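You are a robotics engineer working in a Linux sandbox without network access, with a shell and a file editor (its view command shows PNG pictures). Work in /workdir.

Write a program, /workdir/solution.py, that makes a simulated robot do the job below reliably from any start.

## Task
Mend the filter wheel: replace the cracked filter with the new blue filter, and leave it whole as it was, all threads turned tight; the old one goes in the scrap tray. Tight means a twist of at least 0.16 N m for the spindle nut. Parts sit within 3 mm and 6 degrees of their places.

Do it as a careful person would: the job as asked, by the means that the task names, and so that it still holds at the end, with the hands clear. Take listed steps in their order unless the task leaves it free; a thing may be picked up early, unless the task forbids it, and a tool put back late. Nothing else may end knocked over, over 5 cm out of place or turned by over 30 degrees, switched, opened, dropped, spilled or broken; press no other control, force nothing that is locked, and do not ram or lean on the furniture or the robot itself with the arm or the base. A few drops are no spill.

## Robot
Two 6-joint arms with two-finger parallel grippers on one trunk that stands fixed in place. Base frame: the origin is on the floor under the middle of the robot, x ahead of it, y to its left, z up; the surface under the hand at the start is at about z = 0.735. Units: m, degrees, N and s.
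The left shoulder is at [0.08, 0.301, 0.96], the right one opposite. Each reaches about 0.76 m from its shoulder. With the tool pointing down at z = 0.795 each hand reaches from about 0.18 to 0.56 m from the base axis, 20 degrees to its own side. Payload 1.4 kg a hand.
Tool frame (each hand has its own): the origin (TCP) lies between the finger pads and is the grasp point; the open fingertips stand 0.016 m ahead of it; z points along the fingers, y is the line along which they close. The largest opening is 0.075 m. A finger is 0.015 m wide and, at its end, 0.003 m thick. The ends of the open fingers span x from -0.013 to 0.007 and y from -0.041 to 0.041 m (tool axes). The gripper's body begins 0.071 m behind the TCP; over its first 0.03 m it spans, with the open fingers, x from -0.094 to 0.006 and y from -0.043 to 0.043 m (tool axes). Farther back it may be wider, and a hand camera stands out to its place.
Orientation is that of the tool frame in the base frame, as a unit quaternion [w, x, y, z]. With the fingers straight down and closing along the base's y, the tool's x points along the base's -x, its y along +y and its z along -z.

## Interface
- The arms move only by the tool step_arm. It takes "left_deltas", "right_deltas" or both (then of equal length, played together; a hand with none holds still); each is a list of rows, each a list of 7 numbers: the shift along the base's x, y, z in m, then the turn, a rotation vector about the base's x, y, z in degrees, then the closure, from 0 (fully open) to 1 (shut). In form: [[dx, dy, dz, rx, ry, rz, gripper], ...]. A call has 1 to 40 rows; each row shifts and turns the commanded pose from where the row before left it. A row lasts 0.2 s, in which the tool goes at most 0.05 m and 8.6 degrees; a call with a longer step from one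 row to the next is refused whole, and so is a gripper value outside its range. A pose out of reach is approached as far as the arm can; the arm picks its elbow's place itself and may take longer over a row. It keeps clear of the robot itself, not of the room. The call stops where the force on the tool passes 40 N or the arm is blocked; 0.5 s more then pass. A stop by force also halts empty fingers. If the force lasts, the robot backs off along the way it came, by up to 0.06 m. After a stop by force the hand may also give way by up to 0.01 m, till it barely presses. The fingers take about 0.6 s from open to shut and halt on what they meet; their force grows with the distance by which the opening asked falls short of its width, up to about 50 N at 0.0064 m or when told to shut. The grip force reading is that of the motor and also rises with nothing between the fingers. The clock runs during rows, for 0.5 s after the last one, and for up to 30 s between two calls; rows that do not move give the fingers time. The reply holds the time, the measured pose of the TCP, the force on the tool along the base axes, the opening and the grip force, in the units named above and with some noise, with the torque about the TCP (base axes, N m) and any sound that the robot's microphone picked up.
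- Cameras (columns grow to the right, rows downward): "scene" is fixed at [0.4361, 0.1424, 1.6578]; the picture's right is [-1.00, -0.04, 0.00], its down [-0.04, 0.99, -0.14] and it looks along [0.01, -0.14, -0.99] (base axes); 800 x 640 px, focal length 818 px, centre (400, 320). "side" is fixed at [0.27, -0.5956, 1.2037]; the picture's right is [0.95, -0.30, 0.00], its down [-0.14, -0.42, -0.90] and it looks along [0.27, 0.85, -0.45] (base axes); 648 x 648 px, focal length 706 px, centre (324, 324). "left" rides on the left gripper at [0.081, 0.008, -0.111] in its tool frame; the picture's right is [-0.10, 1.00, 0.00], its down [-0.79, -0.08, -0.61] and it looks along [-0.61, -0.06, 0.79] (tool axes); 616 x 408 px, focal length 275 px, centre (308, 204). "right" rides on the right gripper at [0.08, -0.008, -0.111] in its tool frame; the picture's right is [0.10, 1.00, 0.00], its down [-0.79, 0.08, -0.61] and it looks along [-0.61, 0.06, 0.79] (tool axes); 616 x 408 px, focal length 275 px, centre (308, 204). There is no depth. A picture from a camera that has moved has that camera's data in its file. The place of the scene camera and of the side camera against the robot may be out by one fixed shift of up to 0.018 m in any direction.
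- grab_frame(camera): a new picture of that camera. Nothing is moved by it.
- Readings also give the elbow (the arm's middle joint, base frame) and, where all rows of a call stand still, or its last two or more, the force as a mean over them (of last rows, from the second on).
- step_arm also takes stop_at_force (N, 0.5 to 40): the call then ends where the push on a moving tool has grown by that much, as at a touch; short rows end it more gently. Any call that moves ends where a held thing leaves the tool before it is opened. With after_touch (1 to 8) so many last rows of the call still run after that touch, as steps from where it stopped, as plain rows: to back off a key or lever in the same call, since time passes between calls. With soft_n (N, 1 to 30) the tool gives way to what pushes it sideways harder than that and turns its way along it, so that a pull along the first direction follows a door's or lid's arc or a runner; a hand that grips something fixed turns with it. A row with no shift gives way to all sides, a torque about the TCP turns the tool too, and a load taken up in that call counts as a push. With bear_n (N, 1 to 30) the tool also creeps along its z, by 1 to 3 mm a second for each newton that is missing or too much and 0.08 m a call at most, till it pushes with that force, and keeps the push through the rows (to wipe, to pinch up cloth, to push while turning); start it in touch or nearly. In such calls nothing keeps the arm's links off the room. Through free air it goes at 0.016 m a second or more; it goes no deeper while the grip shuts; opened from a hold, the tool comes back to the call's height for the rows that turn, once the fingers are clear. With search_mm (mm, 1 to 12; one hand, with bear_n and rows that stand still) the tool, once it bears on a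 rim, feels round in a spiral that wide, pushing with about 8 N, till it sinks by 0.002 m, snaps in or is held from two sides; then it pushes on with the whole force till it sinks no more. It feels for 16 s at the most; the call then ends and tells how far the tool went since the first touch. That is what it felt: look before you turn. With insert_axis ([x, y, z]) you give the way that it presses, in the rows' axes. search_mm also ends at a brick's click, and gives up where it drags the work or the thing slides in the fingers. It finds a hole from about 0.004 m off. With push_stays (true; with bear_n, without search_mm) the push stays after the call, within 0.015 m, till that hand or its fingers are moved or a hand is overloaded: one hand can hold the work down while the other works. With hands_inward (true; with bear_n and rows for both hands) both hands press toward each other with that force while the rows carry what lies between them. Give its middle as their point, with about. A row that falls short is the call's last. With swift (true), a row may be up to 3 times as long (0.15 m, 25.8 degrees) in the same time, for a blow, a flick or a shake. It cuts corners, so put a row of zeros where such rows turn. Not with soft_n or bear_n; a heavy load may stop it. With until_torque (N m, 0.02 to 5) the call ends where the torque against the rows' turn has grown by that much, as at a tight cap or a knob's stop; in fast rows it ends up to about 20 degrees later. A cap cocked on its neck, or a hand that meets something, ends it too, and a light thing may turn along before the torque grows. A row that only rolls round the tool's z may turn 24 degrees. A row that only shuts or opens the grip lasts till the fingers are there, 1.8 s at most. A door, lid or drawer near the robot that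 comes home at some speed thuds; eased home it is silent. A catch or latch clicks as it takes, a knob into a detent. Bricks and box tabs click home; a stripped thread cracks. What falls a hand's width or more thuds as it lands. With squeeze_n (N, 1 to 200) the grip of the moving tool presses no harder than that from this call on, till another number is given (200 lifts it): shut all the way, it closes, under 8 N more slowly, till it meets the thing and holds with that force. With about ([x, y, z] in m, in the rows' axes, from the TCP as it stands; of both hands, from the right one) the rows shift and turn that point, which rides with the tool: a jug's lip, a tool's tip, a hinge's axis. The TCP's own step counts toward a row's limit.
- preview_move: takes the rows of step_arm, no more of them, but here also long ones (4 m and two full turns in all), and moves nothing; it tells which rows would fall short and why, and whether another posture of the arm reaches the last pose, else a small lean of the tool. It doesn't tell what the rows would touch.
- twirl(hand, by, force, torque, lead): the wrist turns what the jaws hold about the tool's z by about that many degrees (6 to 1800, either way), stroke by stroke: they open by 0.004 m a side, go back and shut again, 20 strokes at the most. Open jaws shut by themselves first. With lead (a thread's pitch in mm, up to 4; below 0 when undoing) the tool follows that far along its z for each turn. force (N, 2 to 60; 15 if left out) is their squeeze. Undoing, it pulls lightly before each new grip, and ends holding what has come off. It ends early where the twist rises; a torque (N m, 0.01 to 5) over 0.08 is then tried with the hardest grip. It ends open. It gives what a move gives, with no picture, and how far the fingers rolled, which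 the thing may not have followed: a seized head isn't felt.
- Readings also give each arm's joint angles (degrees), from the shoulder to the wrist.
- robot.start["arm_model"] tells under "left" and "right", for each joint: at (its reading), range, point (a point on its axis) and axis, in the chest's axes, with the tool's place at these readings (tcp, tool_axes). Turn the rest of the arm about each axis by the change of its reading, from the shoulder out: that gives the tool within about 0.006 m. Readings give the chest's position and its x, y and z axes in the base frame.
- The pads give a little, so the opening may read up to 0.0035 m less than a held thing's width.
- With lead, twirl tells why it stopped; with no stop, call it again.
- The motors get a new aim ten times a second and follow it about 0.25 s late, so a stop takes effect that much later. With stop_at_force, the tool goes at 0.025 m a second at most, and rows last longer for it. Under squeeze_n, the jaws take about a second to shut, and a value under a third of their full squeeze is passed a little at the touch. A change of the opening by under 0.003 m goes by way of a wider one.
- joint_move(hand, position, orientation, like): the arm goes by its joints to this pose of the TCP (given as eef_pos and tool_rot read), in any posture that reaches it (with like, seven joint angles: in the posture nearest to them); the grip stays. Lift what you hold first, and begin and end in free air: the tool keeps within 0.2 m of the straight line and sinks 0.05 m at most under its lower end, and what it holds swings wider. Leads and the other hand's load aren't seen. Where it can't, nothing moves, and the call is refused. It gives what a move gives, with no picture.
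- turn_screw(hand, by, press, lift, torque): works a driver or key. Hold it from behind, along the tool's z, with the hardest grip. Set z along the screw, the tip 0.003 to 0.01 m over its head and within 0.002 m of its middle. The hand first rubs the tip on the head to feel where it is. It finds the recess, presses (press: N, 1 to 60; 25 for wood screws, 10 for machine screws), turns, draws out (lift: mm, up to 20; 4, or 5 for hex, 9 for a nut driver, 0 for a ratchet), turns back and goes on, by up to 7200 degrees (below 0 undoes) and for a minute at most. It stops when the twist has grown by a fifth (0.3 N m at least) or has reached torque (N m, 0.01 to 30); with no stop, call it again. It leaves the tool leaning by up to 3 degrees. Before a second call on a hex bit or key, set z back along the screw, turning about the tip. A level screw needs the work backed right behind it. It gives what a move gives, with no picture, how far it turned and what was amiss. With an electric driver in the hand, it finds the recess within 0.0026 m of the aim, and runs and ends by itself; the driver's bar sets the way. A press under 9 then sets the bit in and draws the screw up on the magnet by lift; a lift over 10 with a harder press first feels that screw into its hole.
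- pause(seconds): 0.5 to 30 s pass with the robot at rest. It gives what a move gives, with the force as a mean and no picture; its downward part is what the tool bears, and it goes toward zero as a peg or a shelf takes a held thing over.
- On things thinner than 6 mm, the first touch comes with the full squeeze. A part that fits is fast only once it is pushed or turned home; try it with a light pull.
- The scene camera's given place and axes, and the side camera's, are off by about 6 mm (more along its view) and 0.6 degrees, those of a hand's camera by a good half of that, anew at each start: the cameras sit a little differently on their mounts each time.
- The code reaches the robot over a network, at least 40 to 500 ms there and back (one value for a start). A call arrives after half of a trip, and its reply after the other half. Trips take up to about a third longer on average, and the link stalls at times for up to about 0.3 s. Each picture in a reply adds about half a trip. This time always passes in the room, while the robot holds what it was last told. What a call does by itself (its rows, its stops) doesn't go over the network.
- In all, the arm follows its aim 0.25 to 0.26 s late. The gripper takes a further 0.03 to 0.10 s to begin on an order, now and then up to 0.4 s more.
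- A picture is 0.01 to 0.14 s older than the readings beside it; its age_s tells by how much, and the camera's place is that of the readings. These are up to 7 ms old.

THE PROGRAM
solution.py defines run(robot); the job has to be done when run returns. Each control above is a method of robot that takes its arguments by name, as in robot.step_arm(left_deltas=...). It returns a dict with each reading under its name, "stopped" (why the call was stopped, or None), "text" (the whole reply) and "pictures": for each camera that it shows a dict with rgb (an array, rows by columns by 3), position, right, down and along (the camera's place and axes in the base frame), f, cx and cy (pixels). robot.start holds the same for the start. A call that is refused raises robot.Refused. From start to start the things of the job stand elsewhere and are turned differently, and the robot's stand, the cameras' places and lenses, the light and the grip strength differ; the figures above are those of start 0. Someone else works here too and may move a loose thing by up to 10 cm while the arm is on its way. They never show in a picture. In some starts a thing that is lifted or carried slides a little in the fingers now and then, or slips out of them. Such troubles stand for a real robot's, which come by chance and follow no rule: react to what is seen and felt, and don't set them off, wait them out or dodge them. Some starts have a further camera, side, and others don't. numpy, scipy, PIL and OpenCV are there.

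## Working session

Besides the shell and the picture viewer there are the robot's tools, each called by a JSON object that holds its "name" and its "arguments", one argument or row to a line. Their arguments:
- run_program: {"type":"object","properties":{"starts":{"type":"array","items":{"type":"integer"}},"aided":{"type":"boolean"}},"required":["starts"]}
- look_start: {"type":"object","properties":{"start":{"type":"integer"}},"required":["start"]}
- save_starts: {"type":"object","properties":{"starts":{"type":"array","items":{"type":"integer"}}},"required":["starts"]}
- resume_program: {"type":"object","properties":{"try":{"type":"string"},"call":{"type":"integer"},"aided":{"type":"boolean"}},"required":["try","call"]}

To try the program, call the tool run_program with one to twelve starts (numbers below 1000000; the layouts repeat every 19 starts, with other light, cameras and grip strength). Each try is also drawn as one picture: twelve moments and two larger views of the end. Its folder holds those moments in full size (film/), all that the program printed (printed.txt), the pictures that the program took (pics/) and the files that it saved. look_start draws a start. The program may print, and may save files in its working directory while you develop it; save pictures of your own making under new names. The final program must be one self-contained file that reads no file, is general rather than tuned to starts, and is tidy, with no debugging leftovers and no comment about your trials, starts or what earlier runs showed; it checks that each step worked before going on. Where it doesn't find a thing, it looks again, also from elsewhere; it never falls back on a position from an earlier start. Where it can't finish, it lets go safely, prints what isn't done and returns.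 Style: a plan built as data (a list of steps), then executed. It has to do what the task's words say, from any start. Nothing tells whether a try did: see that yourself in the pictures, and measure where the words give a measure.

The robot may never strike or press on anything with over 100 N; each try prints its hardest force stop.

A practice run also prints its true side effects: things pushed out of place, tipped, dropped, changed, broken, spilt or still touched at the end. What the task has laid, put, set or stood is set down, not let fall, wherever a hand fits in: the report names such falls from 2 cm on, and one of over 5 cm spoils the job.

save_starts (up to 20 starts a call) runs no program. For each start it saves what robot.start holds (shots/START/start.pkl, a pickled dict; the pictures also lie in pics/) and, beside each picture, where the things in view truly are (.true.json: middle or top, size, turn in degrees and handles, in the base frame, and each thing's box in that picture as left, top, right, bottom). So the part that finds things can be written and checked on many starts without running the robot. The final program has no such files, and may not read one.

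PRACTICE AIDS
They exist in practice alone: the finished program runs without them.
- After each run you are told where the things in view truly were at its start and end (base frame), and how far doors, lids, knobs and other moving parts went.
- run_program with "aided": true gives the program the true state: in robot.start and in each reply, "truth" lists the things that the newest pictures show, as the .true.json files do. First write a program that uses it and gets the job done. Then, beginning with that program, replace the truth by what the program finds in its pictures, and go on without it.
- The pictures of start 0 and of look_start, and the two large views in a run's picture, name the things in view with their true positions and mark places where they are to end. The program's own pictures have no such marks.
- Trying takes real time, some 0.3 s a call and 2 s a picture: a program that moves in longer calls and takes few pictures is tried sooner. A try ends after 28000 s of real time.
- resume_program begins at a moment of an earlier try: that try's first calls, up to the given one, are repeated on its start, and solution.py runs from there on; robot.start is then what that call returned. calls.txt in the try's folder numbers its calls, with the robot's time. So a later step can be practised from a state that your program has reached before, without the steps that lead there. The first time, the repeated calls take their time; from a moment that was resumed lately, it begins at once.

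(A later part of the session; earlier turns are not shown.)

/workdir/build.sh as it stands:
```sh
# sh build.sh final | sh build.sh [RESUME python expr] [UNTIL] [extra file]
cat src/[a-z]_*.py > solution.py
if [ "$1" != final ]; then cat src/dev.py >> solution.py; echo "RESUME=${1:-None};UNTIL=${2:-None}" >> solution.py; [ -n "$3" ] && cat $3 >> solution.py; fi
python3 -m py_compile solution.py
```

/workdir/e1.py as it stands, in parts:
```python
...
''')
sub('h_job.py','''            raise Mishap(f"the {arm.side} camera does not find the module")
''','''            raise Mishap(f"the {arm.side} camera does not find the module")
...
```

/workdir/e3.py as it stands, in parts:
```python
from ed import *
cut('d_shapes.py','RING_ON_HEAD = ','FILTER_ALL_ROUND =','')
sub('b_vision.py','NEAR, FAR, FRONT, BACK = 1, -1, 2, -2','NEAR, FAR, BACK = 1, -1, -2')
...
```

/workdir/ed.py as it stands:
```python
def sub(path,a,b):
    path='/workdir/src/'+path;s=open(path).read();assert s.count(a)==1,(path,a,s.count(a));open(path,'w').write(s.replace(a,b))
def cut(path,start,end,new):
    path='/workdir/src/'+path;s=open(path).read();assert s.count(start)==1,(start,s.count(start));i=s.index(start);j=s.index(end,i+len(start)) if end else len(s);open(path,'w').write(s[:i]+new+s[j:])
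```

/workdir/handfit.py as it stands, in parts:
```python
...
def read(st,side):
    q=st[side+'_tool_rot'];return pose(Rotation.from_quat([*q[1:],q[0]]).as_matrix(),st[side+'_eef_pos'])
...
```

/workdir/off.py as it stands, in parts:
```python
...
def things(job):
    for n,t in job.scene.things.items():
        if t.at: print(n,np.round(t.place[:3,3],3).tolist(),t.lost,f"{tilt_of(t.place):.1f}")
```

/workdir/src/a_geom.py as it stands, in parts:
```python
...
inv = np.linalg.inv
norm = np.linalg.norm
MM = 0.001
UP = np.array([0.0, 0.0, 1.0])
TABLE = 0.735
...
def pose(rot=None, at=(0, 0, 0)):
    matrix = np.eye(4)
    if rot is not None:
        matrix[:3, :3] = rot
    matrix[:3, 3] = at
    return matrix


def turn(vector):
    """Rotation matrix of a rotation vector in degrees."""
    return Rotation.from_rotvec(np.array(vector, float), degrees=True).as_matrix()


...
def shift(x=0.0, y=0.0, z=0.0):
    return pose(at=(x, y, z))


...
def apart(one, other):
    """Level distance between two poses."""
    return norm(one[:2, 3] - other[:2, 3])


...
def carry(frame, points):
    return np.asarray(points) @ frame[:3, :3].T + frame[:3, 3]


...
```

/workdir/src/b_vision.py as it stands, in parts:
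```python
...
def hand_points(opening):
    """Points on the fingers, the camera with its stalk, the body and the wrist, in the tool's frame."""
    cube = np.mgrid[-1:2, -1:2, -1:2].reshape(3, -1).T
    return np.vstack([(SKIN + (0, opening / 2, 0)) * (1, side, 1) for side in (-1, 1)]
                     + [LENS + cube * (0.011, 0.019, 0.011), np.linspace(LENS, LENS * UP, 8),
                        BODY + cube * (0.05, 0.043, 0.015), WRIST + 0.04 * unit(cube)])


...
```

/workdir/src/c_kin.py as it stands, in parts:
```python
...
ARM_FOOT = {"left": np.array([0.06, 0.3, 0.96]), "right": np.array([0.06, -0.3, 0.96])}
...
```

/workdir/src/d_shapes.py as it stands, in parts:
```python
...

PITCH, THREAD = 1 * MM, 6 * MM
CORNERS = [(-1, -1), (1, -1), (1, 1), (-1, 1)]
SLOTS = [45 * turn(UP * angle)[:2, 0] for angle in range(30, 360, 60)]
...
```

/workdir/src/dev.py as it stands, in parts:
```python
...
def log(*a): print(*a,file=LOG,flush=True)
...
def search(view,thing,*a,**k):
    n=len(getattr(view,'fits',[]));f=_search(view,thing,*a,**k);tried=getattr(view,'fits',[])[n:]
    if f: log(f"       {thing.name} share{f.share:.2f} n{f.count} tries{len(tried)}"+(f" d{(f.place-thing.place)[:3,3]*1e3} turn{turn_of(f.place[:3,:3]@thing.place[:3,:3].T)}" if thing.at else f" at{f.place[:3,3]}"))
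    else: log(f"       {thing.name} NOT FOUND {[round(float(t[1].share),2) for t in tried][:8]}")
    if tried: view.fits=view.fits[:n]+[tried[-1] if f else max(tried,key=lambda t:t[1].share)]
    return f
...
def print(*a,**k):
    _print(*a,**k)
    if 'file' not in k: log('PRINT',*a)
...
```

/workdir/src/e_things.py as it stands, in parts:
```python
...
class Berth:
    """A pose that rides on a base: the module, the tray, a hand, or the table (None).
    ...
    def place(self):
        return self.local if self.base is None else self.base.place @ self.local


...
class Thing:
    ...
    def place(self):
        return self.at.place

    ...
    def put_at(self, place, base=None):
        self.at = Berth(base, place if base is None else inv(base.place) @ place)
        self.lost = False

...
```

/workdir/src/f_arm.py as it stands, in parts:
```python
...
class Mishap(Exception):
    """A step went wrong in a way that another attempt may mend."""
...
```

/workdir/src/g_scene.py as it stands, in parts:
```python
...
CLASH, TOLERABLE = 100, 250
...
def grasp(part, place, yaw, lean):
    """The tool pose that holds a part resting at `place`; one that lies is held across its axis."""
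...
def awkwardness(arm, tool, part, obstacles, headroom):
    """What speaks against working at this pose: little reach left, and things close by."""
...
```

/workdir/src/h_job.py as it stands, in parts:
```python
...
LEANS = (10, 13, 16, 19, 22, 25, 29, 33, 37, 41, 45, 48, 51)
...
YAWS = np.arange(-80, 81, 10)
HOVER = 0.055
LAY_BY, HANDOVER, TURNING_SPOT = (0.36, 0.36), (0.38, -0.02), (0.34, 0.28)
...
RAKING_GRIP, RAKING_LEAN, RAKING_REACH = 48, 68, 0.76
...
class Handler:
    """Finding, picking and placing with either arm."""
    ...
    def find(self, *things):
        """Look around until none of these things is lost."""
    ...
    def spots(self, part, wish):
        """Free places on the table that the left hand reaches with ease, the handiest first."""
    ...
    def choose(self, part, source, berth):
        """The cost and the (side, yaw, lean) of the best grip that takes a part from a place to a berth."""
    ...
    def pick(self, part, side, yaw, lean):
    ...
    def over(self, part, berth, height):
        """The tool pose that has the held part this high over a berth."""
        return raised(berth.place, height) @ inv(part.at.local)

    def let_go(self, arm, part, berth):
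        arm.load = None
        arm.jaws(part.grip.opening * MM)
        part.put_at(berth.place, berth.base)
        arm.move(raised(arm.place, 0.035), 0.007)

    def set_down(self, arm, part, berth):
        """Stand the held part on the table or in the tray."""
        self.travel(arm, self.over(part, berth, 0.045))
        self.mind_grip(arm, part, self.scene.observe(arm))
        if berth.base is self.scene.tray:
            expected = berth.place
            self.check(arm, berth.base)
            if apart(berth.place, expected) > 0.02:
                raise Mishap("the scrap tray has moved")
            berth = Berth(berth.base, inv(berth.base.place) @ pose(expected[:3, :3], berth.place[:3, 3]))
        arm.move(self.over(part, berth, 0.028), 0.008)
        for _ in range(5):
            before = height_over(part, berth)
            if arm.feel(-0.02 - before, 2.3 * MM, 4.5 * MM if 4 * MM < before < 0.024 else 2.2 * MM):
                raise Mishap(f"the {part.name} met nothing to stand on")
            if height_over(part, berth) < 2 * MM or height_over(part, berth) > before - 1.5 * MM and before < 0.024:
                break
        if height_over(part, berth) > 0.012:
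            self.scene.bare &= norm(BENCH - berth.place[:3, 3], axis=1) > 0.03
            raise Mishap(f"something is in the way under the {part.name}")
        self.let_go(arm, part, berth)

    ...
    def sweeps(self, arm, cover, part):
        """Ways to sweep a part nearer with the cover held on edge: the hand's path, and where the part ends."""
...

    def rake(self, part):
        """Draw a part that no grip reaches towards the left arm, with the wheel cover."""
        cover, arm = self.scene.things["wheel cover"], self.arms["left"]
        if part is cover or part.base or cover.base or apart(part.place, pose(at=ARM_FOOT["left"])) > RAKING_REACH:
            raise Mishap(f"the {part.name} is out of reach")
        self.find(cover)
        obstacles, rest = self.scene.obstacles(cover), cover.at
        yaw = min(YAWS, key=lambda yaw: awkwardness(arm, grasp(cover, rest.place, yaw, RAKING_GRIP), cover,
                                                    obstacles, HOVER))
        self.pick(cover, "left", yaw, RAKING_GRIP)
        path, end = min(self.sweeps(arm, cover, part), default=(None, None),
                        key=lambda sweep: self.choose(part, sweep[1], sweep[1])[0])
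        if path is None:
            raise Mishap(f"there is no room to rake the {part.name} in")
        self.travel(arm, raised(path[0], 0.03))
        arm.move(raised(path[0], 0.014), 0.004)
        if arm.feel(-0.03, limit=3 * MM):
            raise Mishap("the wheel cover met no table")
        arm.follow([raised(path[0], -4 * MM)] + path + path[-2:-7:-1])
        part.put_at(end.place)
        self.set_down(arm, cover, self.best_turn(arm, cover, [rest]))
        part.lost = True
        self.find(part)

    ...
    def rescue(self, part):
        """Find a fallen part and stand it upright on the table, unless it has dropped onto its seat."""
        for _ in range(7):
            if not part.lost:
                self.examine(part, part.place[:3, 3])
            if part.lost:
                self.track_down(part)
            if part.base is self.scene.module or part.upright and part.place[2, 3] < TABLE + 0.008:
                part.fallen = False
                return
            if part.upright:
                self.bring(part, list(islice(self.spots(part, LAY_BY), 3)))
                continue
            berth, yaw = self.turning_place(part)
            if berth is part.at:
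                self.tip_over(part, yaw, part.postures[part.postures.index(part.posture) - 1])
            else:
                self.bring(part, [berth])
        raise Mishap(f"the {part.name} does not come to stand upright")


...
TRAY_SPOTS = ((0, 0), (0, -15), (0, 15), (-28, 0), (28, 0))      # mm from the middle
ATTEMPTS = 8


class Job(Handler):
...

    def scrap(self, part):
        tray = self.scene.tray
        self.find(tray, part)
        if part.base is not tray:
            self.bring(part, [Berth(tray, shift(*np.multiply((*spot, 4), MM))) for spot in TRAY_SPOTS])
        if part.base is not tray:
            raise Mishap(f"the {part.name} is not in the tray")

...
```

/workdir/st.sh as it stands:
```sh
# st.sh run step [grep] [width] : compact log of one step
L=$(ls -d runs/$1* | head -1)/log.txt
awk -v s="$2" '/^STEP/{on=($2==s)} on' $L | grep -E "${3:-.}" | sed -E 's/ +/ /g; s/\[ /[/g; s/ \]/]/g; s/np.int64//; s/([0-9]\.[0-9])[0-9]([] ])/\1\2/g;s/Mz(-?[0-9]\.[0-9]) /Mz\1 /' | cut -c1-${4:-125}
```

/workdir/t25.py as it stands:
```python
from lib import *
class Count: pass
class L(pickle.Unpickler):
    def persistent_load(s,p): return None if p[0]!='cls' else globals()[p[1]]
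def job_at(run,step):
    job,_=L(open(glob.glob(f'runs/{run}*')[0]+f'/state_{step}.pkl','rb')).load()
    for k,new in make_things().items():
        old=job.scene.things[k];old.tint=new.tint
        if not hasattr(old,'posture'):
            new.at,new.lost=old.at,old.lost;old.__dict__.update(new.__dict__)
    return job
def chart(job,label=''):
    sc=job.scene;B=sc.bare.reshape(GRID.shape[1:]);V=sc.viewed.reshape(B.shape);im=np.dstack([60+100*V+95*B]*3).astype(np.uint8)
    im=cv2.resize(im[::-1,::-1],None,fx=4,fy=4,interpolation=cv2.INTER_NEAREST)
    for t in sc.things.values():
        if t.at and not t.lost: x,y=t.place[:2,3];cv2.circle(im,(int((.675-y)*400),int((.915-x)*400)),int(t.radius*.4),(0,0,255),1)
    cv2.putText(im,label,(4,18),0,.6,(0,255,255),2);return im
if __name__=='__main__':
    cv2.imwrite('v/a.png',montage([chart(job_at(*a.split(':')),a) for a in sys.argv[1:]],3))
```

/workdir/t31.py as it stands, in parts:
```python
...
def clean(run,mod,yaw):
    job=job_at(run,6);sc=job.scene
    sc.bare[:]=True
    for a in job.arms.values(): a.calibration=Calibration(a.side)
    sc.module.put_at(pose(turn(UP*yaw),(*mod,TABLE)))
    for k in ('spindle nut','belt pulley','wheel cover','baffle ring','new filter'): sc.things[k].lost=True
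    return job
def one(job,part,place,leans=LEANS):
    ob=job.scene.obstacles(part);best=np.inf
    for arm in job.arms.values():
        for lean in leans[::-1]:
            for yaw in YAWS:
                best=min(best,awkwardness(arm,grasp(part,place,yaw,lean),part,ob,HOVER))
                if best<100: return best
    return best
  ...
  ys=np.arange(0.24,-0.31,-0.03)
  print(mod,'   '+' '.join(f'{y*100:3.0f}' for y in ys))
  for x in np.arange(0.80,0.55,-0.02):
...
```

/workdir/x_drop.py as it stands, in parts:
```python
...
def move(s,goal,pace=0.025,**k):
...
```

```bash
cd /workdir; cat src/dev.py | sed -n 1,124p | cut -c1-220; sh st.sh 039_start201 6 . 170 | tail -42
```

```text
# ================================================================ development harness
import pickle, time, sys, os
np.set_printoptions(precision=2,suppress=True,linewidth=220)
LOG=open('log.txt','w'); SHOTS=[]; DEV=dict(n=0,truth=[],job=None,clock=0)
def log(*a): print(*a,file=LOG,flush=True)
class Count:
    def __init__(s,robot): s._r=robot;s.start=robot.start;s.Refused=robot.Refused
    def __getattr__(s,k):
        if k.startswith('_'): raise AttributeError(k)
        f=getattr(s._r,k)
        def g(**kw):
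            DEV['n']+=1;r=f(**kw);DEV['reply']=r;DEV['clock']=r.get('clock',DEV['clock'])
            if k=='grab_frame': DEV['truth']=r.get('truth',[])
            return r
        return g
def _rel(p):
    m=DEV['job'].scene.module
    return (p[:3,3]-(m.place[:3,3] if m.at else 0))*1e3
_send=Arm.send
def send(s,rows,**k):
    before=s.place
    try: _send(s,rows,**k)
    finally:
        r=DEV['reply'];who=sys._getframe(1)
        while who.f_code.co_name in('follow','move','send','circle'): who=who.f_back
        extra=''.join(' | '+l for l in r['text'].split('\n') if l and not l.startswith(('left_','right_','chest','clock','left joint','right joint')))
        log(f"{DEV['n']:4d} t{DEV['clock']:.0f} {s.side[0]} {who.f_code.co_name} n{len(rows)} cmd{np.sum(rows,0)[:3]*1e3} got{(s.place-before)[:3,3]*1e3} at{_rel(s.place)} y{yaw_of(s.place):.0f} l{180-tilt_of(s.place):.0
Arm.send=send
_track=track;FITS=[]
def track(view,shape,guess,spread,others=(),*a,**k):
    f=_track(view,shape,guess,spread,others,*a,**k)
    view.fits=getattr(view,'fits',[])+[(shape,f,others,view.camera)]
    who=sys._getframe(1).f_code.co_name
    if who in('<genexpr>','find_near','<listcomp>','identify') or DEV.get('quiet'): view.fits.pop()
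    elif who!='search': log(f"       fit {who} share{f.share:.2f} n{f.count} d{(f.place-guess)[:3,3]*1e3} turn{turn_of(f.place[:3,:3]@guess[:3,:3].T)}")
    return f
_search=search
def search(view,thing,*a,**k):
    n=len(getattr(view,'fits',[]));f=_search(view,thing,*a,**k);tried=getattr(view,'fits',[])[n:]
    if f: log(f"       {thing.name} share{f.share:.2f} n{f.count} tries{len(tried)}"+(f" d{(f.place-thing.place)[:3,3]*1e3} turn{turn_of(f.place[:3,:3]@thing.place[:3,:3].T)}" if thing.at else f" at{f.place[:3,3]}"))
    else: log(f"       {thing.name} NOT FOUND {[round(float(t[1].share),2) for t in tried][:8]}")
    if tried: view.fits=view.fits[:n]+[tried[-1] if f else max(tried,key=lambda t:t[1].share)]
    return f
_near=find_near
def find_near(view,shape,place,spread,others):
    f=_near(view,shape,place,spread,others)
    if f: view.fits=view.fits+[(shape,f,others,view.camera)];log(f"       near share{f.share:.2f} n{f.count} d{(f.place-place)[:3,3]*1e3} turn{turn_of(f.place[:3,:3]@place[:3,:3].T)}")
    else: log('       near NONE')
    return f
_observe=Scene.observe
def flush():
    v=DEV.pop('view',None)
    if v is None: return
    marks=[];c=v.camera
    for shape,f,others,cam in getattr(v,'fits',[]):
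        v.camera=cam;marks.append(v.project(carry(f.place,shape.outline(v,f.place,others)[0])).astype(np.float32))
    v.camera=c
    SHOTS.append(dict(v.meta,rgb=cv2.imencode('.png',v.rgb)[1].tobytes(),camera=c,given=v.given,fingers=cv2.imencode('.png',v.fingers)[1].tobytes(),f=v.focal,centre=v.centre,marks=marks,sure=v.sure))
def observe(s,camera):
    flush();who=sys._getframe(1)
    if who.f_code.co_name in('check',): who=who.f_back
    name=getattr(camera,'side',None) or camera.name
    log(f"{DEV['n']+1:4d} look#{len(SHOTS)} {name} {who.f_code.co_name}")
    v=_observe(s,camera);DEV['view']=v
    v.meta=dict(tag=f"{name[0]}:{who.f_code.co_name}",call=DEV['n'],truth=DEV['truth'],step=DEV.get('step'),slot=s.slot,tool=getattr(camera,'place',None),opening=getattr(camera,'opening',0),
        places={k:(t.place,getattr(t.base,'name',None) or getattr(t.base,'side',None),t.lost) for k,t in s.things.items() if t.at})
    load=getattr(camera,'load',None);M=[t for t in DEV['truth'] if t['name']=='filter module']
    if load and M:
        c=carry(load.place,(0,0,load.height*MM/2))-s.module.place[:3,3]
        T=[t for t in DEV['truth'] if load.name.split()[-1] in t['name'] and t['name']!='filter module']
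        R=turn(UP*wrap(heading(s.module.place[:3,0])-M[0]['yaw'],180))
        E=[(c-R@(np.array(t['centre'])-(*M[0]['centre'][:2],TABLE)),t) for t in T]
        if E: e,t=min(E,key=lambda e:norm(e[0]));log(f"       belief-truth {t['name']} {e*1e3} tilt{t['tilt']}/{tilt_of(load.place):.1f}")
    return v
Scene.observe=observe
_choose=Handler.choose
def choose(s,part,source,berth):
    t=time.time();c=_choose(s,part,source,berth);log(f"       choose {part.name} {source.place[:2,3]}->{berth.place[:2,3]}: {c} {time.time()-t:.1f}s");return c
Handler.choose=choose
class Saver(pickle.Pickler):
    def persistent_id(s,o):
        if isinstance(o,Count): return ('robot',)
        if isinstance(o,type) and o.__name__ in('Job','Scene','Arm','FixedCamera','Calibration','Thing','Berth','Grip','Shape','Posture','Tumbled'): return ('cls',o.__name__)
        if callable(o) and getattr(o,'__name__','') in('<lambda>','grooved','wide_below'): return ('none',)
def save_state(job,index):
    with open(f'state_{index}.pkl','wb') as f: Saver(f).dump((job,DEV['n']))
def load_state(path,robot):
    class L(pickle.Unpickler):
        def persistent_load(s,p): return robot if p[0]=='robot' else globals()[p[1]] if p[0]=='cls' else None
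    job,DEV['n']=L(open(path,'rb')).load()
    for k,new in make_things().items():
        old=job.scene.things[k];i=old.postures.index(old.posture) if hasattr(old,'postures') else 0;old.__dict__.update({a:b for a,b in new.__dict__.items() if a not in('at','lost','fallen')});old.rest_in(old.postures[i]
    job.tried=[]
    if job.scene.slot is not None: job.scene.module.body=open_module(job.scene.slot)
    return job
_print=print
def print(*a,**k):
    _print(*a,**k)
    if 'file' not in k: log('PRINT',*a)
ATTEMPTS=5
def run(robot):
    robot=Count(robot);t0=time.time()
    job=DEV['job']=load_state(f'/workdir/runs/{RESUME[0]}/state_{RESUME[1]}.pkl',robot) if RESUME else Job(robot)
    try:
        for index,step in list(enumerate(PLAN))[RESUME[1] if RESUME else 0:UNTIL]:
            DEV['step']=index;save_state(job,index);log(f"STEP {index} {describe(*step)} call {DEV['n']} real {time.time()-t0:.0f}s")
            if not job.perform(*step):
                job.perform(Job.recover);job.perform(Job.withdraw);print('Not done from',describe(*step));return
        save_state(job,UNTIL or len(PLAN));log(f"STEP end call {DEV['n']}")
        if 'extra' in globals(): extra(job)
        if UNTIL is None:
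            robot.grab_frame(camera='scene');print('tilted',[(t['name'],t['tilt']) for t in DEV['truth'] if t['tilt']>1])
        print(f"Done t={DEV['clock']:.0f} calls={DEV['n']} pics={len(SHOTS)}")
    finally:
        flush();pickle.dump(SHOTS,open('shots.pkl','wb'))
_identify=Scene.identify
def identify(s,views,part,spot,span,least):
    t=time.time();n=len(getattr(views[-1],'fits',[]));DEV['quiet']=True;m=_identify(s,views,part,spot,span,least);DEV['quiet']=False;ok=not part.lost
    v=views[-1];v.fits=getattr(v,'fits',[])[:n]+([(part.shape,Fit(part.place,1,1,None),(),v.camera)] if ok else [])
    log(f"       identify {part.name} at{spot*1e3} span{span}: {ok and part.postures.index(part.posture)} {ok and (part.place[:3,3]-spot)*1e3} heading{ok and heading(part.place[:3,0]):.0f} merit{m:.2f} {time.time()-t:.1f
    return m
Scene.identify=identify
 443 look#96 right aim
 444 t720 r close_in n3 cmd[-0.7 0.6 -11.1] got[-1.9 1.4 -11.4] at[-159.6 -75.3 31.6] y70 l51 F[0.8 0.6 2.6] Mz0.0 w34.3
 445 look#97 right aim
 446 t722 r close_in n2 cmd[-0.0 -0.7 -6.4] got[0.2 -1.2 -6.6] at[-159.3 -76.5 25.0] y70 l51 F[0.2 0.4 2.4] Mz0.0 w34.3
 447 look#98 right aim
 448 t725 r jaws n1 cmd[0. 0. 0.] got[0. -0.1 0.3] at[-159.3 -76.6 25.3] y70 l51 F[0. 0.6 0.9] Mz0.0 w23.8
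 449 look#99 right take_hold
 fit take_hold share0.5 n37 d[0.3 5.0 -1.3] turn[-0.8 0.3 0.]
 450 t727 r pick n5 cmd[0.0 0.0 19.5] got[-0.0 -0.1 19.2] at[-159.4 -76.8 44.5] y70 l51 F[1.2 0.9 -4.] Mz0.0 w23.8
 451 t729 r travel n4 cmd[0.3 0.2 58.7] got[0.8 1.3 59.6] at[-158.5 -75.5 104.1] y70 l51 F[-1.2 -0.8 -1.3] Mz-0.0 w23.8
 452 t733 r travel n14 cmd[332.6 -8.4 5.8] got[326.6 -25.8 -0.6] at[168.0 -101.3 103.4] y20 l58 F[9.7 3.4 -2.8] Mz0.1 w23.8
 453 t734 r travel n2 cmd[2.3 -0.1 -28.5] got[2.3 -1.0 -27.2] at[170.4 -102.3 76.2] y20 l52 F[-10.6 -4.5 2.] Mz-0.0 w23.8
 454 look#100 right set_down
 belief-truth yellow filter [137.1 -87.6 19.1] tilt0/0.1
 fit mind_grip share0.6 n41 d[0.0 -0.0 -0.0] turn[-0.1 0.0 0.]
 455 look#101 right set_down
 belief-truth yellow filter [134.2 -89.2 20.4] tilt0/4.9
 scrap tray share1.0 n90 tries13 d[3.6 -10.3 -6.0] turn[-0.9 -0.2 -0.5]
 456 t738 r set_down n3 cmd[-0.7 -10.7 -19.3] got[-0.5 -11.6 -15.2] at[169.9 -114.0 61.0] y20 l48 F[-1.1 0.3 1.7] Mz-0.0 w23.8
 457 t739 r feel n1 cmd[-0.0 -0.0 -2.2] got[-1.4 -0.5 -7.2] at[168.4 -114.5 53.8] y20 l47 F[-4.6 -1.3 2.3] Mz-0.0 w23.8
 458 t740 r feel n1 cmd[-0.0 -0.0 -2.2] got[0.7 0.0 -1.4] at[169.2 -114.5 52.3] y20 l47 F[-2.9 -0.3 -0.2] Mz-0.0 w23.8
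 459 t741 r feel n1 cmd[-0.0 -0.0 -2.2] got[-1.6 -0.6 -5.8] at[167.5 -115.1 46.5] y20 l47 F[2.5 0.5 -1.5] Mz-0.0 w23.8
 460 t742 r feel n1 cmd[-0.0 -0. -2.2] got[1.3 0.8 -0.0] at[168.8 -114.2 46.4] y20 l47 F[-2.2 -1.6 0.9] Mz-0.0 w23.8
 461 t743 r feel n1 cmd[-0.0 -0. -2.2] got[-0.5 0.3 -2.2] at[168.3 -113.8 44.2] y20 l47 F[-1.2 -0.8 1.] Mz-0.0 w23.8
 462 t744 r feel n1 cmd[-0. -0. -2.2] got[-0.0 0.2 -2.7] at[168.2 -113.6 41.5] y20 l47 F[-3.1 -0.7 0.6] Mz-0.0 w23.8
 463 t746 r feel n1 cmd[-0. -0. -2.2] got[-1.4 -0.6 -4.7] at[166.7 -114.3 36.7] y20 l47 F[3.9 1.5 -1.8] Mz0.0 w23.8
 464 t747 r feel n1 cmd[0. 0. -2.2] got[1.2 -0.0 0.3] at[167.9 -114.4 37.1] y20 l47 F[-2.8 -0.2 1.] Mz0.0 w23.8
 465 t748 r feel n1 cmd[-0. -0. 2.6] got[1.0 0.2 3.9] at[169.0 -114.2 41.0] y20 l47 F[-3.4 -1.2 0.9] Mz0.0 w23.8
 466 t749 r feel n1 cmd[-0. -0. -2.1] got[-1.1 -0.2 -4.5] at[167.9 -114.4 36.5] y20 l47 F[4.9 1.9 -3.6] Mz-0.0 w23.8
 467 t750 r feel n1 cmd[0. 0. -2.1] got[0.9 -0.0 -1.2] at[168.8 -114.4 35.3] y20 l47 F[3.2 1.5 -2.9] Mz-0.0 w23.8
 468 t752 r feel n1 cmd[0. 0. -2.1] got[-0.8 0.4 -3.0] at[168.0 -114.0 32.2] y20 l47 F[-5. -2.1 1.9] Mz0.0 w23.8
 469 t753 r feel n1 cmd[0.0 0. -2.1] got[0.4 -0.2 0.8] at[168.5 -114.2 33.0] y20 l47 F[0.4 0.4 0.8] Mz-0.0 w23.8
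 470 t754 r feel n1 cmd[0.0 0. -2.1] got[-0.0 -0.0 -4.9] at[168.4 -114.3 28.1] y20 l47 F[3.1 0.6 -1.9] Mz-0.0 w23.8
 471 t755 r feel n1 cmd[0.0 0.0 -2.1] got[-0.4 0.0 -1.3] at[168.0 -114.2 26.7] y20 l47 F[1.3 0.7 0.5] Mz-0.0 w23.8
 472 t756 r feel n1 cmd[0.0 0.0 -2.1] got[2.0 0.8 0.3] at[170.0 -113.4 27.0] y20 l48 F[3.2 2.1 -1.1] Mz-0.0 w23.8
 473 t757 r feel n1 cmd[0.0 0.0 -2.1] got[0.4 -0.0 -1.0] at[170.5 -113.4 26.0] y20 l48 F[-1.7 -0.2 0.9] Mz-0.0 w23.8
 474 t758 r feel n1 cmd[0.0 0.0 -2.1] got[0.4 0.0 -0.3] at[170.9 -113.4 25.6] y20 l48 F[-2.3 -0.4 2.3] Mz-0.0 w23.8
 475 t760 r feel n1 cmd[-0.0 -0.0 5.4] got[-1.1 -0.3 1.6] at[169.8 -113.8 27.3] y20 l48 F[4. 1.5 -2.6] Mz-0.0 w23.8
 476 t761 r jaws n1 cmd[0. 0. 0.] got[-0.3 0.1 0.4] at[169.5 -113.6 27.8] y20 l48 F[-2.4 -0.8 0.8] Mz0.0 w34.1
 477 t763 r let_go n6 cmd[0.0 0.0 34.9] got[-0.7 -0.2 34.4] at[168.7 -113.8 62.3] y20 l48 F[-1. -0.8 2.7] Mz-0.0 w34.1
 478 look#102 right transfer
 cracked filter share0.6 n50 tries3 d[-6.7 -4.0 -3.6] turn[0.4 -2.1 -0.]
```

```bash
cd /workdir; for d in runs/043_* runs/037_* runs/039*; do python3 - $d <<'E'
import sys,re
L=open(sys.argv[1]+'/log.txt').read().split('\n')
for i,l in enumerate(L):
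    if 'scrap tray share' in l and any('set_down' in x for x in L[i-3:i]):
        j=next(k for k in range(i,len(L)) if ' jaws ' in L[k] or 'PRINT' in L[k])
        c=next((L[k].strip()[:70] for k in range(j,min(j+8,len(L))) if 'cracked filter' in L[k]),'')
        print(sys.argv[1][5:],re.sub(r' turn.*','',l.strip())[11:],'|',re.search(r'at\[.*?\] y\S+ l\S+',L[j]).group(0) if 'at[' in L[j] else L[j][:50],L[j].split()[2],'|',re.sub(r' turn.*','',c)[15:])
E
done
```

```text
043_start202 share0.85 n82 tries1 d[  3.02   3.86 -11.16] | at[  -1.31 -321.22   22.66] y30 l7 r | share0.72 n58 tries2 d[-0.46  0.77 -1.8 ]
043_start212 share0.94 n103 tries4 d[-5.45 -4.7  -1.6 ] | at[  37.14 -347.21   30.7 ] y30 l22 r | share0.75 n60 tries2 d[0.68 1.44 0.73]
043_start213 share0.96 n76 tries3 d[-3.24 -6.86 -2.93] | at[  39.49 -356.22   28.74] y10 l29 r | share0.81 n66 tries1 d[0.77 2.15 1.79]
043_start214 share0.89 n74 tries3 d[ 4.13 -1.05 -8.92] | at[  13.42 -309.24   24.53] y20 l19 r | share0.74 n59 tries2 d[-3.99 -3.44 -2.05]
043_start215 share0.95 n79 tries2 d[-7.07 -7.97 -1.85] | at[  63.6  -263.19   24.36] y20 l32 r | share0.93 n74 tries1 d[ 2.75  0.2  -3.61]
043_start216 share0.83 n85 tries1 d[ 1.17 -1.19  3.12] | at[  13.71 -232.04   29.97] y-20 l25 l | share0.74 n61 tries3 d[ 5.12 -2.96  6.3 ]
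043_start217 share0.96 n86 tries6 d[-4.96 -2.6  -4.74] | at[ 134.55 -209.38   21.53] y10 l44 r | share0.59 n47 tries5 d[ 0.74 -0.27 -4.52]
043_start218 share0.90 n108 tries1 d[3.14 2.42 0.08] | at[ 162.69 -244.42   31.36] y20 l54 r | NOT FOUND [0.25, 0.41, 0.41, 0.43]
043_start221 share0.88 n83 tries1 d[ 1.37  0.36 -4.91] | at[ -10.32 -322.42   24.59] y10 l9 r | share0.78 n62 tries2 d[-0.91  1.31 -1.38]
043_start222 share0.80 n94 tries1 d[ 1.56 -2.53 -0.43] | at[ 103.11 -335.55   30.79] y20 l40 r | share0.83 n67 tries2 d[2.82 1.17 2.98]
037_start0 share1.00 n95 tries1 d[-0.62 -0.41 -0.62] | at[  40.21 -334.48   23.63] y30 l13 r | share0.72 n58 tries3 d[-1.48  0.72  0.08]
037_start10 share0.82 n79 tries2 d[  3.74   3.46 -10.69] | at[  42.22 -340.36   24.99] y30 l22 r | share0.68 n55 tries5 d[-0.04 -0.25 -1.32]
037_start11 share0.82 n87 tries1 d[-1.8  -1.57  1.39] | at[ 175.23 -100.73   29.09] y19 l53 r | NOT FOUND [0.31, 0.31]
037_start12 share0.97 n92 tries2 d[-10.23   1.58 -10.66] | at[ -12.03 -323.28   26.83] y30 l8 r | share0.89 n71 tries1 d[ 1.14 -0.61 -0.58]
037_start13 share0.78 n82 tries2 d[-0.12 -2.27 -0.82] | at[ 106.36 -336.72   31.2 ] y30 l32 r | share0.88 n71 tries2 d[3.44 2.01 4.08]
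037_start14 share0.85 n86 tries2 d[-0.29 -2.58 -0.01] | at[  80.81 -255.39   28.77] y0 l12 l | share0.53 n42 tries5 d[1.27 1.53 0.71]
037_start15 share0.83 n85 tries1 d[ 2.79 -3.89 -3.84] | at[ -56.69 -255.27   30.03] y-10 l16 l | share0.79 n64 tries2 d[-1.16  0.74  2.61]
037_start16 share1.00 n115 tries1 d[ 1.52 -2.28 -1.29] | at[ 151.25 -225.96   29.18] y-40 l43 l | share0.65 n53 tries5 d[ 2.38 -3.69  1.2 ]
037_start62 share0.95 n90 tries2 d[-1.76 -2.94 -5.03] | at[  12.34 -309.12   27.56] y20 l16 r | share0.77 n62 tries2 d[-0.98 -0.5   0.06]
037_start7 share0.86 n80 tries1 d[ 2.75 -0.14 -0.09] | at[   5.93 -229.99   28.48] y-20 l25 l | share0.67 n55 tries5 d[-0.09 -0.45  2.27]
039_start201 share1.00 n90 tries13 d[  3.69 -10.37  -6.05] | at[ 169.51 -113.65   27.87] y20 l48 r | share0.62 n50 tries3 d[-6.75 -4.01 -3.65]
```

```bash
cd /workdir; cat > t33.py <<'E'
from t31 import *
mod=(0.52,0.12);job=clean('043_start214',mod,-90);sc=job.scene;part=sc.things['cracked filter']
tilt,h=eval(sys.argv[1])
tool=grasp(part,pose(turn((0,-tilt,0)),(0,0,h*MM)),20,51);print('lowest',carry(tool,hand_points(0.03))[:,2].min()/MM)
ys=np.arange(0.18,-0.19,-0.03)
print(tilt,h,'       '+' '.join(f'{y*100:3.0f}' for y in ys))
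for x in np.arange(0.80,0.69,-0.02):
    row=''
    for y in ys:
        d=min(norm(np.array([x,y,TABLE])-(0.08,s,0.96)) for s in(.301,-.301))
        if d>0.775: row+='    ';continue
        t=''
        for hd in (0,90):
            sc.tray.put_at(pose(turn(UP*hd),(x,y,TABLE)))
            c=np.inf
            for s in TRAY_SPOTS:
                c=min(c,one(job,part,pose(turn((0,-tilt,0)),carry(sc.tray.place,np.multiply((*s,h),MM))),LEANS[-3:]))
                if c<100:break
            t+='.' if c<100 else '+' if c<225 else 'T'
        row+='  '+t
    print(f'{x:.2f}         ',row,flush=True)
E
export OMP_NUM_THREADS=1; (python3 t33.py "10,22" > o1.txt &) ; python3 t33.py "16,36"; sleep 12; cat o1.txt
```

```text
lowest 11.586293897103847
16 36         18  15  12   9   6   3   0  -3  -6  -9 -12 -15 -18
0.80            ..  .+                                      .+  ..
0.78            ..  ..  ..  .+  +T              .T  .+  ..  ..  ..
0.76            ..  ..  ..  ..  ..  .+      .+  ..  ..  ..  ..  ..
0.74            ..  ..  ..  ..  ..  ..  ..  ..  ..  ..  ..  ..  ..
0.72            ..  ..  ..  ..  ..  ..  ..  ..  ..  ..  ..  ..  ..
0.70            ..  ..  ..  ..  ..  ..  ..  ..  ..  ..  ..  ..  ..
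lowest 12.2300542498538
10 22         18  15  12   9   6   3   0  -3  -6  -9 -12 -15 -18
0.80            +T  TT                                      TT  +T
0.78            ..  .+  .T  +T  TT              TT  +T  .T  .+  ..
0.76            ..  ..  ..  .+  +T  TT      TT  .T  ..  ..  ..  ..
0.74            ..  ..  ..  ..  .+  +T  +T  .+  ..  ..  ..  ..  ..
```

```bash
cd /workdir; cat > e2.py <<'E'
from ed import *
sub('h_job.py','''        arm.move(self.over(part, berth, 0.028), 0.008)
        for _ in range(5):
''','''        arm.move(self.over(part, berth, 0.028), 0.008)
        if berth.base is self.scene.tray and berth.local[2, 3] > 2 * TRAY_FLOOR:
            arm.move(self.over(part, berth, 0), 0.004)
            return self.let_go(arm, part, Berth(berth.base, shift(*berth.local[:2, 3], TRAY_FLOOR)))
        for _ in range(5):
''')
sub('h_job.py','''        """Stand the held part on the table or in the tray."""''','''        """Stand the held part on the table or in the tray; from a berth over the tray's floor it drops."""''')
sub('h_job.py','''    def scrap(self, part):
        tray = self.scene.tray
        self.find(tray, part)
        if part.base is not tray:
            self.bring(part, [Berth(tray, shift(*np.multiply((*spot, 4), MM))) for spot in TRAY_SPOTS])
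''','''    def scrap_berths(self, part):
        """Places on the tray's floor. If no hand gets that far, it leans out further and stays a little higher."""
        tray = self.scene.tray
        berths = [Berth(tray, shift(x * MM, y * MM, TRAY_FLOOR)) for x, y in TRAY_SPOTS]
        if any(self.choose(part, berth, berth)[0] < TOLERABLE for berth in berths):
            return berths
        return [Berth(tray, inv(tray.place) @ shift(*berth.place[:3, 3]) @ OVERREACH) for berth in berths]

    def scrap(self, part):
        tray = self.scene.tray
        self.find(tray, part)
        if part.base is not tray:
            self.bring(part, self.scrap_berths(part))
''')
sub('h_job.py','''ATTEMPTS = 8
''','''OVERREACH = pose(turn((0, -13, 0)), 0.019 * UP)
ATTEMPTS = 8
''')
sub('d_shapes.py','''PITCH, THREAD = 1 * MM, 6 * MM
''','''PITCH, THREAD, TRAY_FLOOR = 1 * MM, 6 * MM, 4 * MM
''')
sub('h_job.py','''            if part.base is self.scene.module or part.upright and part.place[2, 3] < TABLE + 0.008:
''','''            scrapped = part.base is self.scene.tray and part.name == "cracked filter"
            if scrapped or part.base is self.scene.module or part.upright and part.place[2, 3] < TABLE + 0.008:
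''')
sub('h_job.py','''"""Find a fallen part and stand it upright on the table, unless it has dropped onto its seat."""''','''"""Find a fallen part and stand it upright on the table, unless it has dropped where it belongs."""''')
cut('h_job.py','''    def rake(self, part):''','''        path, end = min(self.sweeps''','''    def rake(self, part):
        """Draw a part that no grip reaches towards the nearer arm, with the wheel cover."""
        cover, side = self.scene.things["wheel cover"], "left" if part.place[1, 3] > -0.04 else "right"
        if part is cover or part.base or cover.base or apart(part.place, pose(at=ARM_FOOT[side])) > RAKING_REACH:
            raise Mishap(f"the {part.name} is out of reach")
        self.find(cover)
        if side == "right" and apart(cover.place, shift(*HANDOVER)) > 0.15:
            self.bring(cover, list(islice(self.spots(cover, HANDOVER), 3)))
        obstacles, rest = self.scene.obstacles(cover), cover.at
        cost, yaw = min((awkwardness(self.arms[side], grasp(cover, rest.place, yaw, RAKING_GRIP), cover,
                                     obstacles, HOVER), yaw) for yaw in YAWS)
        if cost > TOLERABLE:
            raise Mishap(f"the {side} hand does not get at the wheel cover")
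        arm = self.pick(cover, side, yaw, RAKING_GRIP)
''')
E
python3 e2.py; cat > x_far.py <<'E'
_sb=Job.scrap_berths
def scrap_berths(s,part):
    tray=s.scene.tray
    return [Berth(tray, inv(tray.place) @ shift(*carry(tray.place,(x*MM,y*MM,TRAY_FLOOR))) @ OVERREACH) for x,y in TRAY_SPOTS]
Job.scrap_berths=scrap_berths
_bring=Handler.bring
def bring(s,part,berths):
    global LEANS
    keep=LEANS
    if part.name=='cracked filter' and part.base is None: LEANS=(51,)
    try: return _bring(s,part,berths)
    finally: LEANS=keep
Handler.bring=bring
E
cat > t34.py <<'E'
from t31 import *
mod=(0.52,0.12);job=clean('043_start214',mod,-90);sc=job.scene;part=sc.things['new filter'];cover=sc.things['wheel cover']
sc.things['cracked filter'].lost=True
sc.tray.put_at(pose(turn(UP*20),eval(sys.argv[1])+(TABLE,)))
ys=np.arange(0.0,-0.3,-0.03)
print(mod,'   '+' '.join(f'{y*100:3.0f}' for y in ys))
arm=job.arms['right'];arm.opening=0.0367
P=shift(0.4,0.4,TABLE);cover.at=Berth(arm,inv(grasp(cover,P,0,RAKING_GRIP))@P);cover.lost=False
for x in np.arange(0.80,0.67,-0.02):
    row=''
    for y in ys:
        d=min(norm(np.array([x,y,TABLE])-(0.08,s,0.96)) for s in(.301,-.301))
        if d>0.765: row+='    ';continue
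        part.put_at(shift(x,y,TABLE))
        f=one(job,part,part.place)
        if f<120: row+='  . ';continue
        c=[one(job,part,end.place) for path,end in job.sweeps(arm,cover,part)]
        row+=' '+('+' if f<125 else ' ')+('no' if not c else ' R' if min(c)<120 else ' ?')
    print(f'{x:.2f}         ',row,flush=True)
E
export OMP_NUM_THREADS=1; (python3 t34.py "(0.55,-0.16)" > o1.txt &) ; python3 t34.py "(0.62,-0.12)"; sleep 5; cat o1.txt; grep -n "STEP" runs/043_start239/log.txt runs/043_start218/log.txt | cut -c1-120
```

```text
(0.52, 0.12)      0  -3  -6  -9 -12 -15 -18 -21 -24 -27
0.80                                     R   R   R   R
0.78                         ?   R   R   R   R   R   R
0.76                     ?   ?   R   R   R   R   R   R
0.74             ?   ?  no  no  no   R   R  .   .   . 
0.72             R   R  no  no  .   .   .   .   .   . 
0.70             R  no  .   .   .   .   .   .   .   . 
0.68            no  .   .   no  no  no  .   .   .   . 
(0.52, 0.12)      0  -3  -6  -9 -12 -15 -18 -21 -24 -27
0.80                                     R   R   R   R
0.78                         R   R   R   R   R   R   R
0.76                     R   R   R   R   R   R   R   R
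0.74             R   R   R   R   R   R   R  .   .   . 
runs/043_start239/log.txt:1:STEP 0 survey scrap tray, new filter call 0 real 0s
runs/043_start239/log.txt:30:STEP 1 unscrew spindle nut call 22 real 27s
runs/043_start239/log.txt:374:STEP 2 set aside spindle nut call 261 real 597s
runs/043_start239/log.txt:401:STEP 3 set aside belt pulley call 284 real 617s
runs/043_start239/log.txt:459:STEP 4 set aside wheel cover call 323 real 650s
runs/043_start239/log.txt:517:STEP 5 set aside baffle ring call 362 real 689s
runs/043_start239/log.txt:572:STEP 6 scrap cracked filter call 400 real 727s
runs/043_start218/log.txt:1:STEP 0 survey scrap tray, new filter call 0 real 0s
runs/043_start218/log.txt:30:STEP 1 unscrew spindle nut call 22 real 29s
runs/043_start218/log.txt:371:STEP 2 set aside spindle nut call 262 real 662s
runs/043_start218/log.txt:396:STEP 3 set aside belt pulley call 283 real 682s
runs/043_start218/log.txt:453:STEP 4 set aside wheel cover call 321 real 731s
runs/043_start218/log.txt:506:STEP 5 set aside baffle ring call 357 real 779s
runs/043_start218/log.txt:561:STEP 6 scrap cracked filter call 395 real 824s
runs/043_start218/log.txt:706:STEP 7 fit new filter call 496 real 984s
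runs/043_start218/log.txt:872:STEP 8 fit baffle ring call 599 real 1117s
runs/043_start218/log.txt:927:STEP 9 fit wheel cover call 635 real 1150s
runs/043_start218/log.txt:1007:STEP 10 fit belt pulley call 690 real 1208s
runs/043_start218/log.txt:1078:STEP 11 fit spindle nut call 736 real 1253s
runs/043_start218/log.txt:1134:STEP 12 tighten spindle nut call 770 real 1290s
runs/043_start218/log.txt:1448:STEP 13 withdraw call 993 real 1833s
runs/043_start218/log.txt:1450:STEP end call 994
```

```bash
cd /workdir; sed -n '398,402p' runs/043_start239/calls.txt | cut -c1-150; sh build.sh "('043_start239',6)" 7 x_far.py; cat o1.txt
```

```text
398 521.8 s step_arm
399 523.7 s step_arm
400 523.9 s grab_frame
401 554.3 s step_arm
402 557.8 s step_arm
(0.52, 0.12)      0  -3  -6  -9 -12 -15 -18 -21 -24 -27
0.80                                     R   R   R   R
0.78                         R   R   R   R   R   R   R
0.76                     R   R   R   R   R   R   R   R
0.74             R   R   R   R   R   R   R  .   .   . 
0.72             R   R   R   R  .   .   .   .   .   . 
```

{"name": "resume_program", "arguments": {
  "try": "043_start239",
  "call": 400,
  "aided": true
}}

```text
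start 239: the program ran to its end; ended at 634 s after 75 calls; force stops 0; side effects: none; picture: runs/044_start239/film.png
truly, at the start (base frame, m): filter module middle [0.511, 0.062, 0.786], turned -103.0 degrees; blue filter middle [0.552, -0.119, 0.744], turned -127.0 degrees; baffle ring middle [0.468, 0.072, 0.786], turned -103.0 degrees; teal filter middle [0.481, 0.029, 0.776], turned -103.0 degrees; baffle ring middle [0.481, 0.029, 0.786], turned -103.0 degrees; baffle ring middle [0.525, 0.02, 0.786], turned -103.0 degrees; yellow filter middle [0.555, 0.053, 0.776], turned -103.0 degrees; baffle ring middle [0.555, 0.053, 0.786], turned -103.0 degrees; red filter middle [0.542, 0.096, 0.776], turned -103.0 degrees; baffle ring middle [0.542, 0.095, 0.786], turned -103.0 degrees; purple filter middle [0.498, 0.105, 0.776], turned -103.0 degrees; baffle ring middle [0.498, 0.105, 0.786], turned -103.0 degrees; wheel cover middle [0.511, 0.062, 0.801], turned -103.0 degrees; belt pulley middle [0.511, 0.062, 0.818], turned -103.0 degrees; spindle nut middle [0.511, 0.062, 0.834], turned -103.0 degrees; cracked filter middle [0.468, 0.072, 0.776], turned -103.0 degrees
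truly, at the end (base frame, m): filter module middle [0.511, 0.063, 0.786], turned -103.0 degrees; blue filter middle [0.552, -0.119, 0.744], turned -127.0 degrees; baffle ring middle [0.42, 0.397, 0.743], turned -103.0 degrees; teal filter middle [0.481, 0.03, 0.776], turned -103.0 degrees; baffle ring middle [0.481, 0.03, 0.786], turned -103.0 degrees; green filter middle [0.525, 0.02, 0.776], turned -103.0 degrees; baffle ring middle [0.525, 0.02, 0.786], turned -103.0 degrees; yellow filter middle [0.555, 0.053, 0.776], turned -103.0 degrees; baffle ring middle [0.555, 0.053, 0.786], turned -103.0 degrees; red filter middle [0.542, 0.096, 0.776], turned -103.0 degrees; baffle ring middle [0.542, 0.095, 0.786], turned -103.0 degrees; purple filter middle [0.498, 0.105, 0.776], turned -103.0 degrees; baffle ring middle [0.498, 0.105, 0.786], turned -103.0 degrees; wheel cover middle [0.343, 0.203, 0.745], turned -102.0 degrees; belt pulley middle [0.407, 0.308, 0.742], turned -103.0 degrees; spindle nut middle [0.342, 0.368, 0.744], turned -31.0 degrees
Done t=633 calls=475 pics=21
```

```bash
cd /workdir; sh st.sh 044_start239 6 . 190 | grep -v "feel\|belief" | tail -42
```

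```text
 443 t598 r travel n19 cmd[183.5 413.4 -50.8] got[185.5 417.2 -50.4] at[-73.7 -52.9 193.8] y37 l20 F[-7. -4.7 -2.7] Mz-0.0 w74.7
 444 look#8 right study_module
 module share0.8 n409 tries2 d[-18.6 6.7 -2.9] turn[-0.7 0.6 -0.2]
 445 t601 r travel n6 cmd[19.3 -52. 6.1] got[18.2 -53.9 3.0] at[-38.9 -116.4 198.3] y72 l24 F[-5.2 -1.5 -1.8] Mz-0.0 w74.7
 446 look#9 right study_module
 module share0.7 n399 tries2 d[0.2 -0.1 -0.6] turn[0.1 0.0 -0.1]
 447 t604 r travel n10 cmd[-80.9 111.0 2.7] got[-79.9 110.7 5.5] at[-119.1 -5.4 204.6] y2 l24 F[-1.8 -2.8 -3.5] Mz0.0 w74.7
 448 look#10 right study_module
 module share0.8 n397 tries1 d[0.6 -1.4 1.2] turn[-0.2 0.1 -0.0]
 449 t606 r jaws n1 cmd[0. 0. 0.] got[-0.6 0.1 -1.1] at[-120.7 -4.6 202.1] y2 l24 F[0. 1.4 0.1] Mz-0.0 w33.7
 450 t609 r travel n11 cmd[-42.2 -82.7 -123.4] got[-42.2 -79.3 -120.2] at[-162.9 -83.9 81.9] y70 l45 F[0.2 0. 2.3] Mz0.0 w33.7
 451 look#11 right aim
 cracked filter share0.7 n63 tries2 d[1.8 6.1 -2.3] turn[-0.1 0.7 -0.0]
 452 t610 r close_in n4 cmd[4.1 3.2 -27.0] got[4.6 1.6 -27.4] at[-158.2 -82.2 54.5] y70 l45 F[0.2 1.1 1.2] Mz-0.0 w33.7
 453 look#12 right aim
 cracked filter share0.8 n66 tries1 d[0.4 -0.3 -0.3] turn[1.1 -1.1 -0.2]
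 454 t612 r close_in n2 cmd[-0.0 1.1 -12.3] got[1.2 1.2 -12.9] at[-156.9 -81.0 41.5] y70 l45 F[-0.4 0.6 2.4] Mz-0.0 w33.7
 455 look#13 right aim
 456 t614 r close_in n3 cmd[-1.2 -0.4 -10.6] got[-2.0 -1.8 -10.3] at[-159.0 -82.8 31.2] y70 l45 F[-0.6 0.6 3.4] Mz-0.0 w33.7
 457 look#14 right aim
 458 t615 r close_in n2 cmd[0.3 1.0 -7.1] got[1.0 0.4 -7.1] at[-157.9 -82.3 24.0] y70 l45 F[-2.4 -1.8 2.8] Mz-0.0 w33.7
 459 look#15 right aim
 460 t616 r close_in n1 cmd[-1. 0.6 0.1] got[-0.8 1.0 -0.3] at[-158.7 -81.3 23.7] y70 l45 F[-0.4 -0.8 0.2] Mz0.0 w33.7
 461 look#16 right aim
 462 t617 r close_in n1 cmd[-1.2 -0.5 0.6] got[-1.1 -1.7 0.6] at[-159.9 -83.1 24.3] y70 l45 F[1.4 1.2 -1.7] Mz0.0 w33.7
 463 look#17 right aim
 464 t619 r jaws n1 cmd[0. 0. 0.] got[0.3 0.8 0.5] at[-159.5 -82.3 24.8] y70 l45 F[-1. -0.5 0.9] Mz0.0 w23.7
 465 look#18 right take_hold
 fit take_hold share0.6 n40 d[0.6 0.2 -0.0] turn[1.2 -0.5 -0.0]
 466 t621 r pick n5 cmd[-0.0 -0.0 19.6] got[-1.3 -0.4 18.0] at[-160.9 -82.7 42.9] y70 l45 F[0.7 1.3 -1.9] Mz0.0 w23.7
 467 t622 r travel n2 cmd[-0.0 -0.0 19.6] got[0.3 1.0 20.0] at[-160.5 -81.7 62.9] y70 l45 F[0.5 -0.1 -2.] Mz0.0 w23.7
 468 t626 r travel n14 cmd[332.8 -10.7 29.9] got[330.9 -17.6 30.2] at[170.4 -99.3 93.2] y20 l56 F[-0.9 0.1 -1.2] Mz-0.0 w23.7
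 469 look#19 right set_down
 fit mind_grip share0.6 n42 d[-0.1 0.1 -0.1] turn[-0.0 -0.3 -0.0]
 470 look#20 right set_down
 scrap tray share1.0 n85 tries1 d[0.5 -2.5 -1.9] turn[-0.0 0.2 -1.0]
 471 t628 r set_down n3 cmd[-2.5 -2.4 -19.1] got[-2.9 -1.1 -18.7] at[167.5 -100.5 74.4] y20 l55 F[2.7 1.2 0.4] Mz0.0 w23.7
 472 t630 r set_down n8 cmd[0.5 -1.1 -28.3] got[1.7 -1.7 -29.5] at[169.2 -102.2 44.9] y20 l56 F[3.7 1.1 0.2] Mz-0.0 w23.7
 473 t631 r jaws n1 cmd[0. 0. 0.] got[-0.5 0.7 -0.2] at[168.6 -101.5 44.7] y19 l56 F[-1.5 -1.4 0.5] Mz0.0 w33.7
 474 t633 r let_go n6 cmd[-0.1 -0.0 34.8] got[0.4 0.3 32.8] at[169.1 -101.1 77.5] y19 l56 F[0.2 -0.2 -1.4] Mz0.0 w33.7
 475 look#21 right transfer
 cracked filter share0.5 n45 tries5 d[13.0 3.5 -0.8] turn[-0.7 0.8 -0.0]
```

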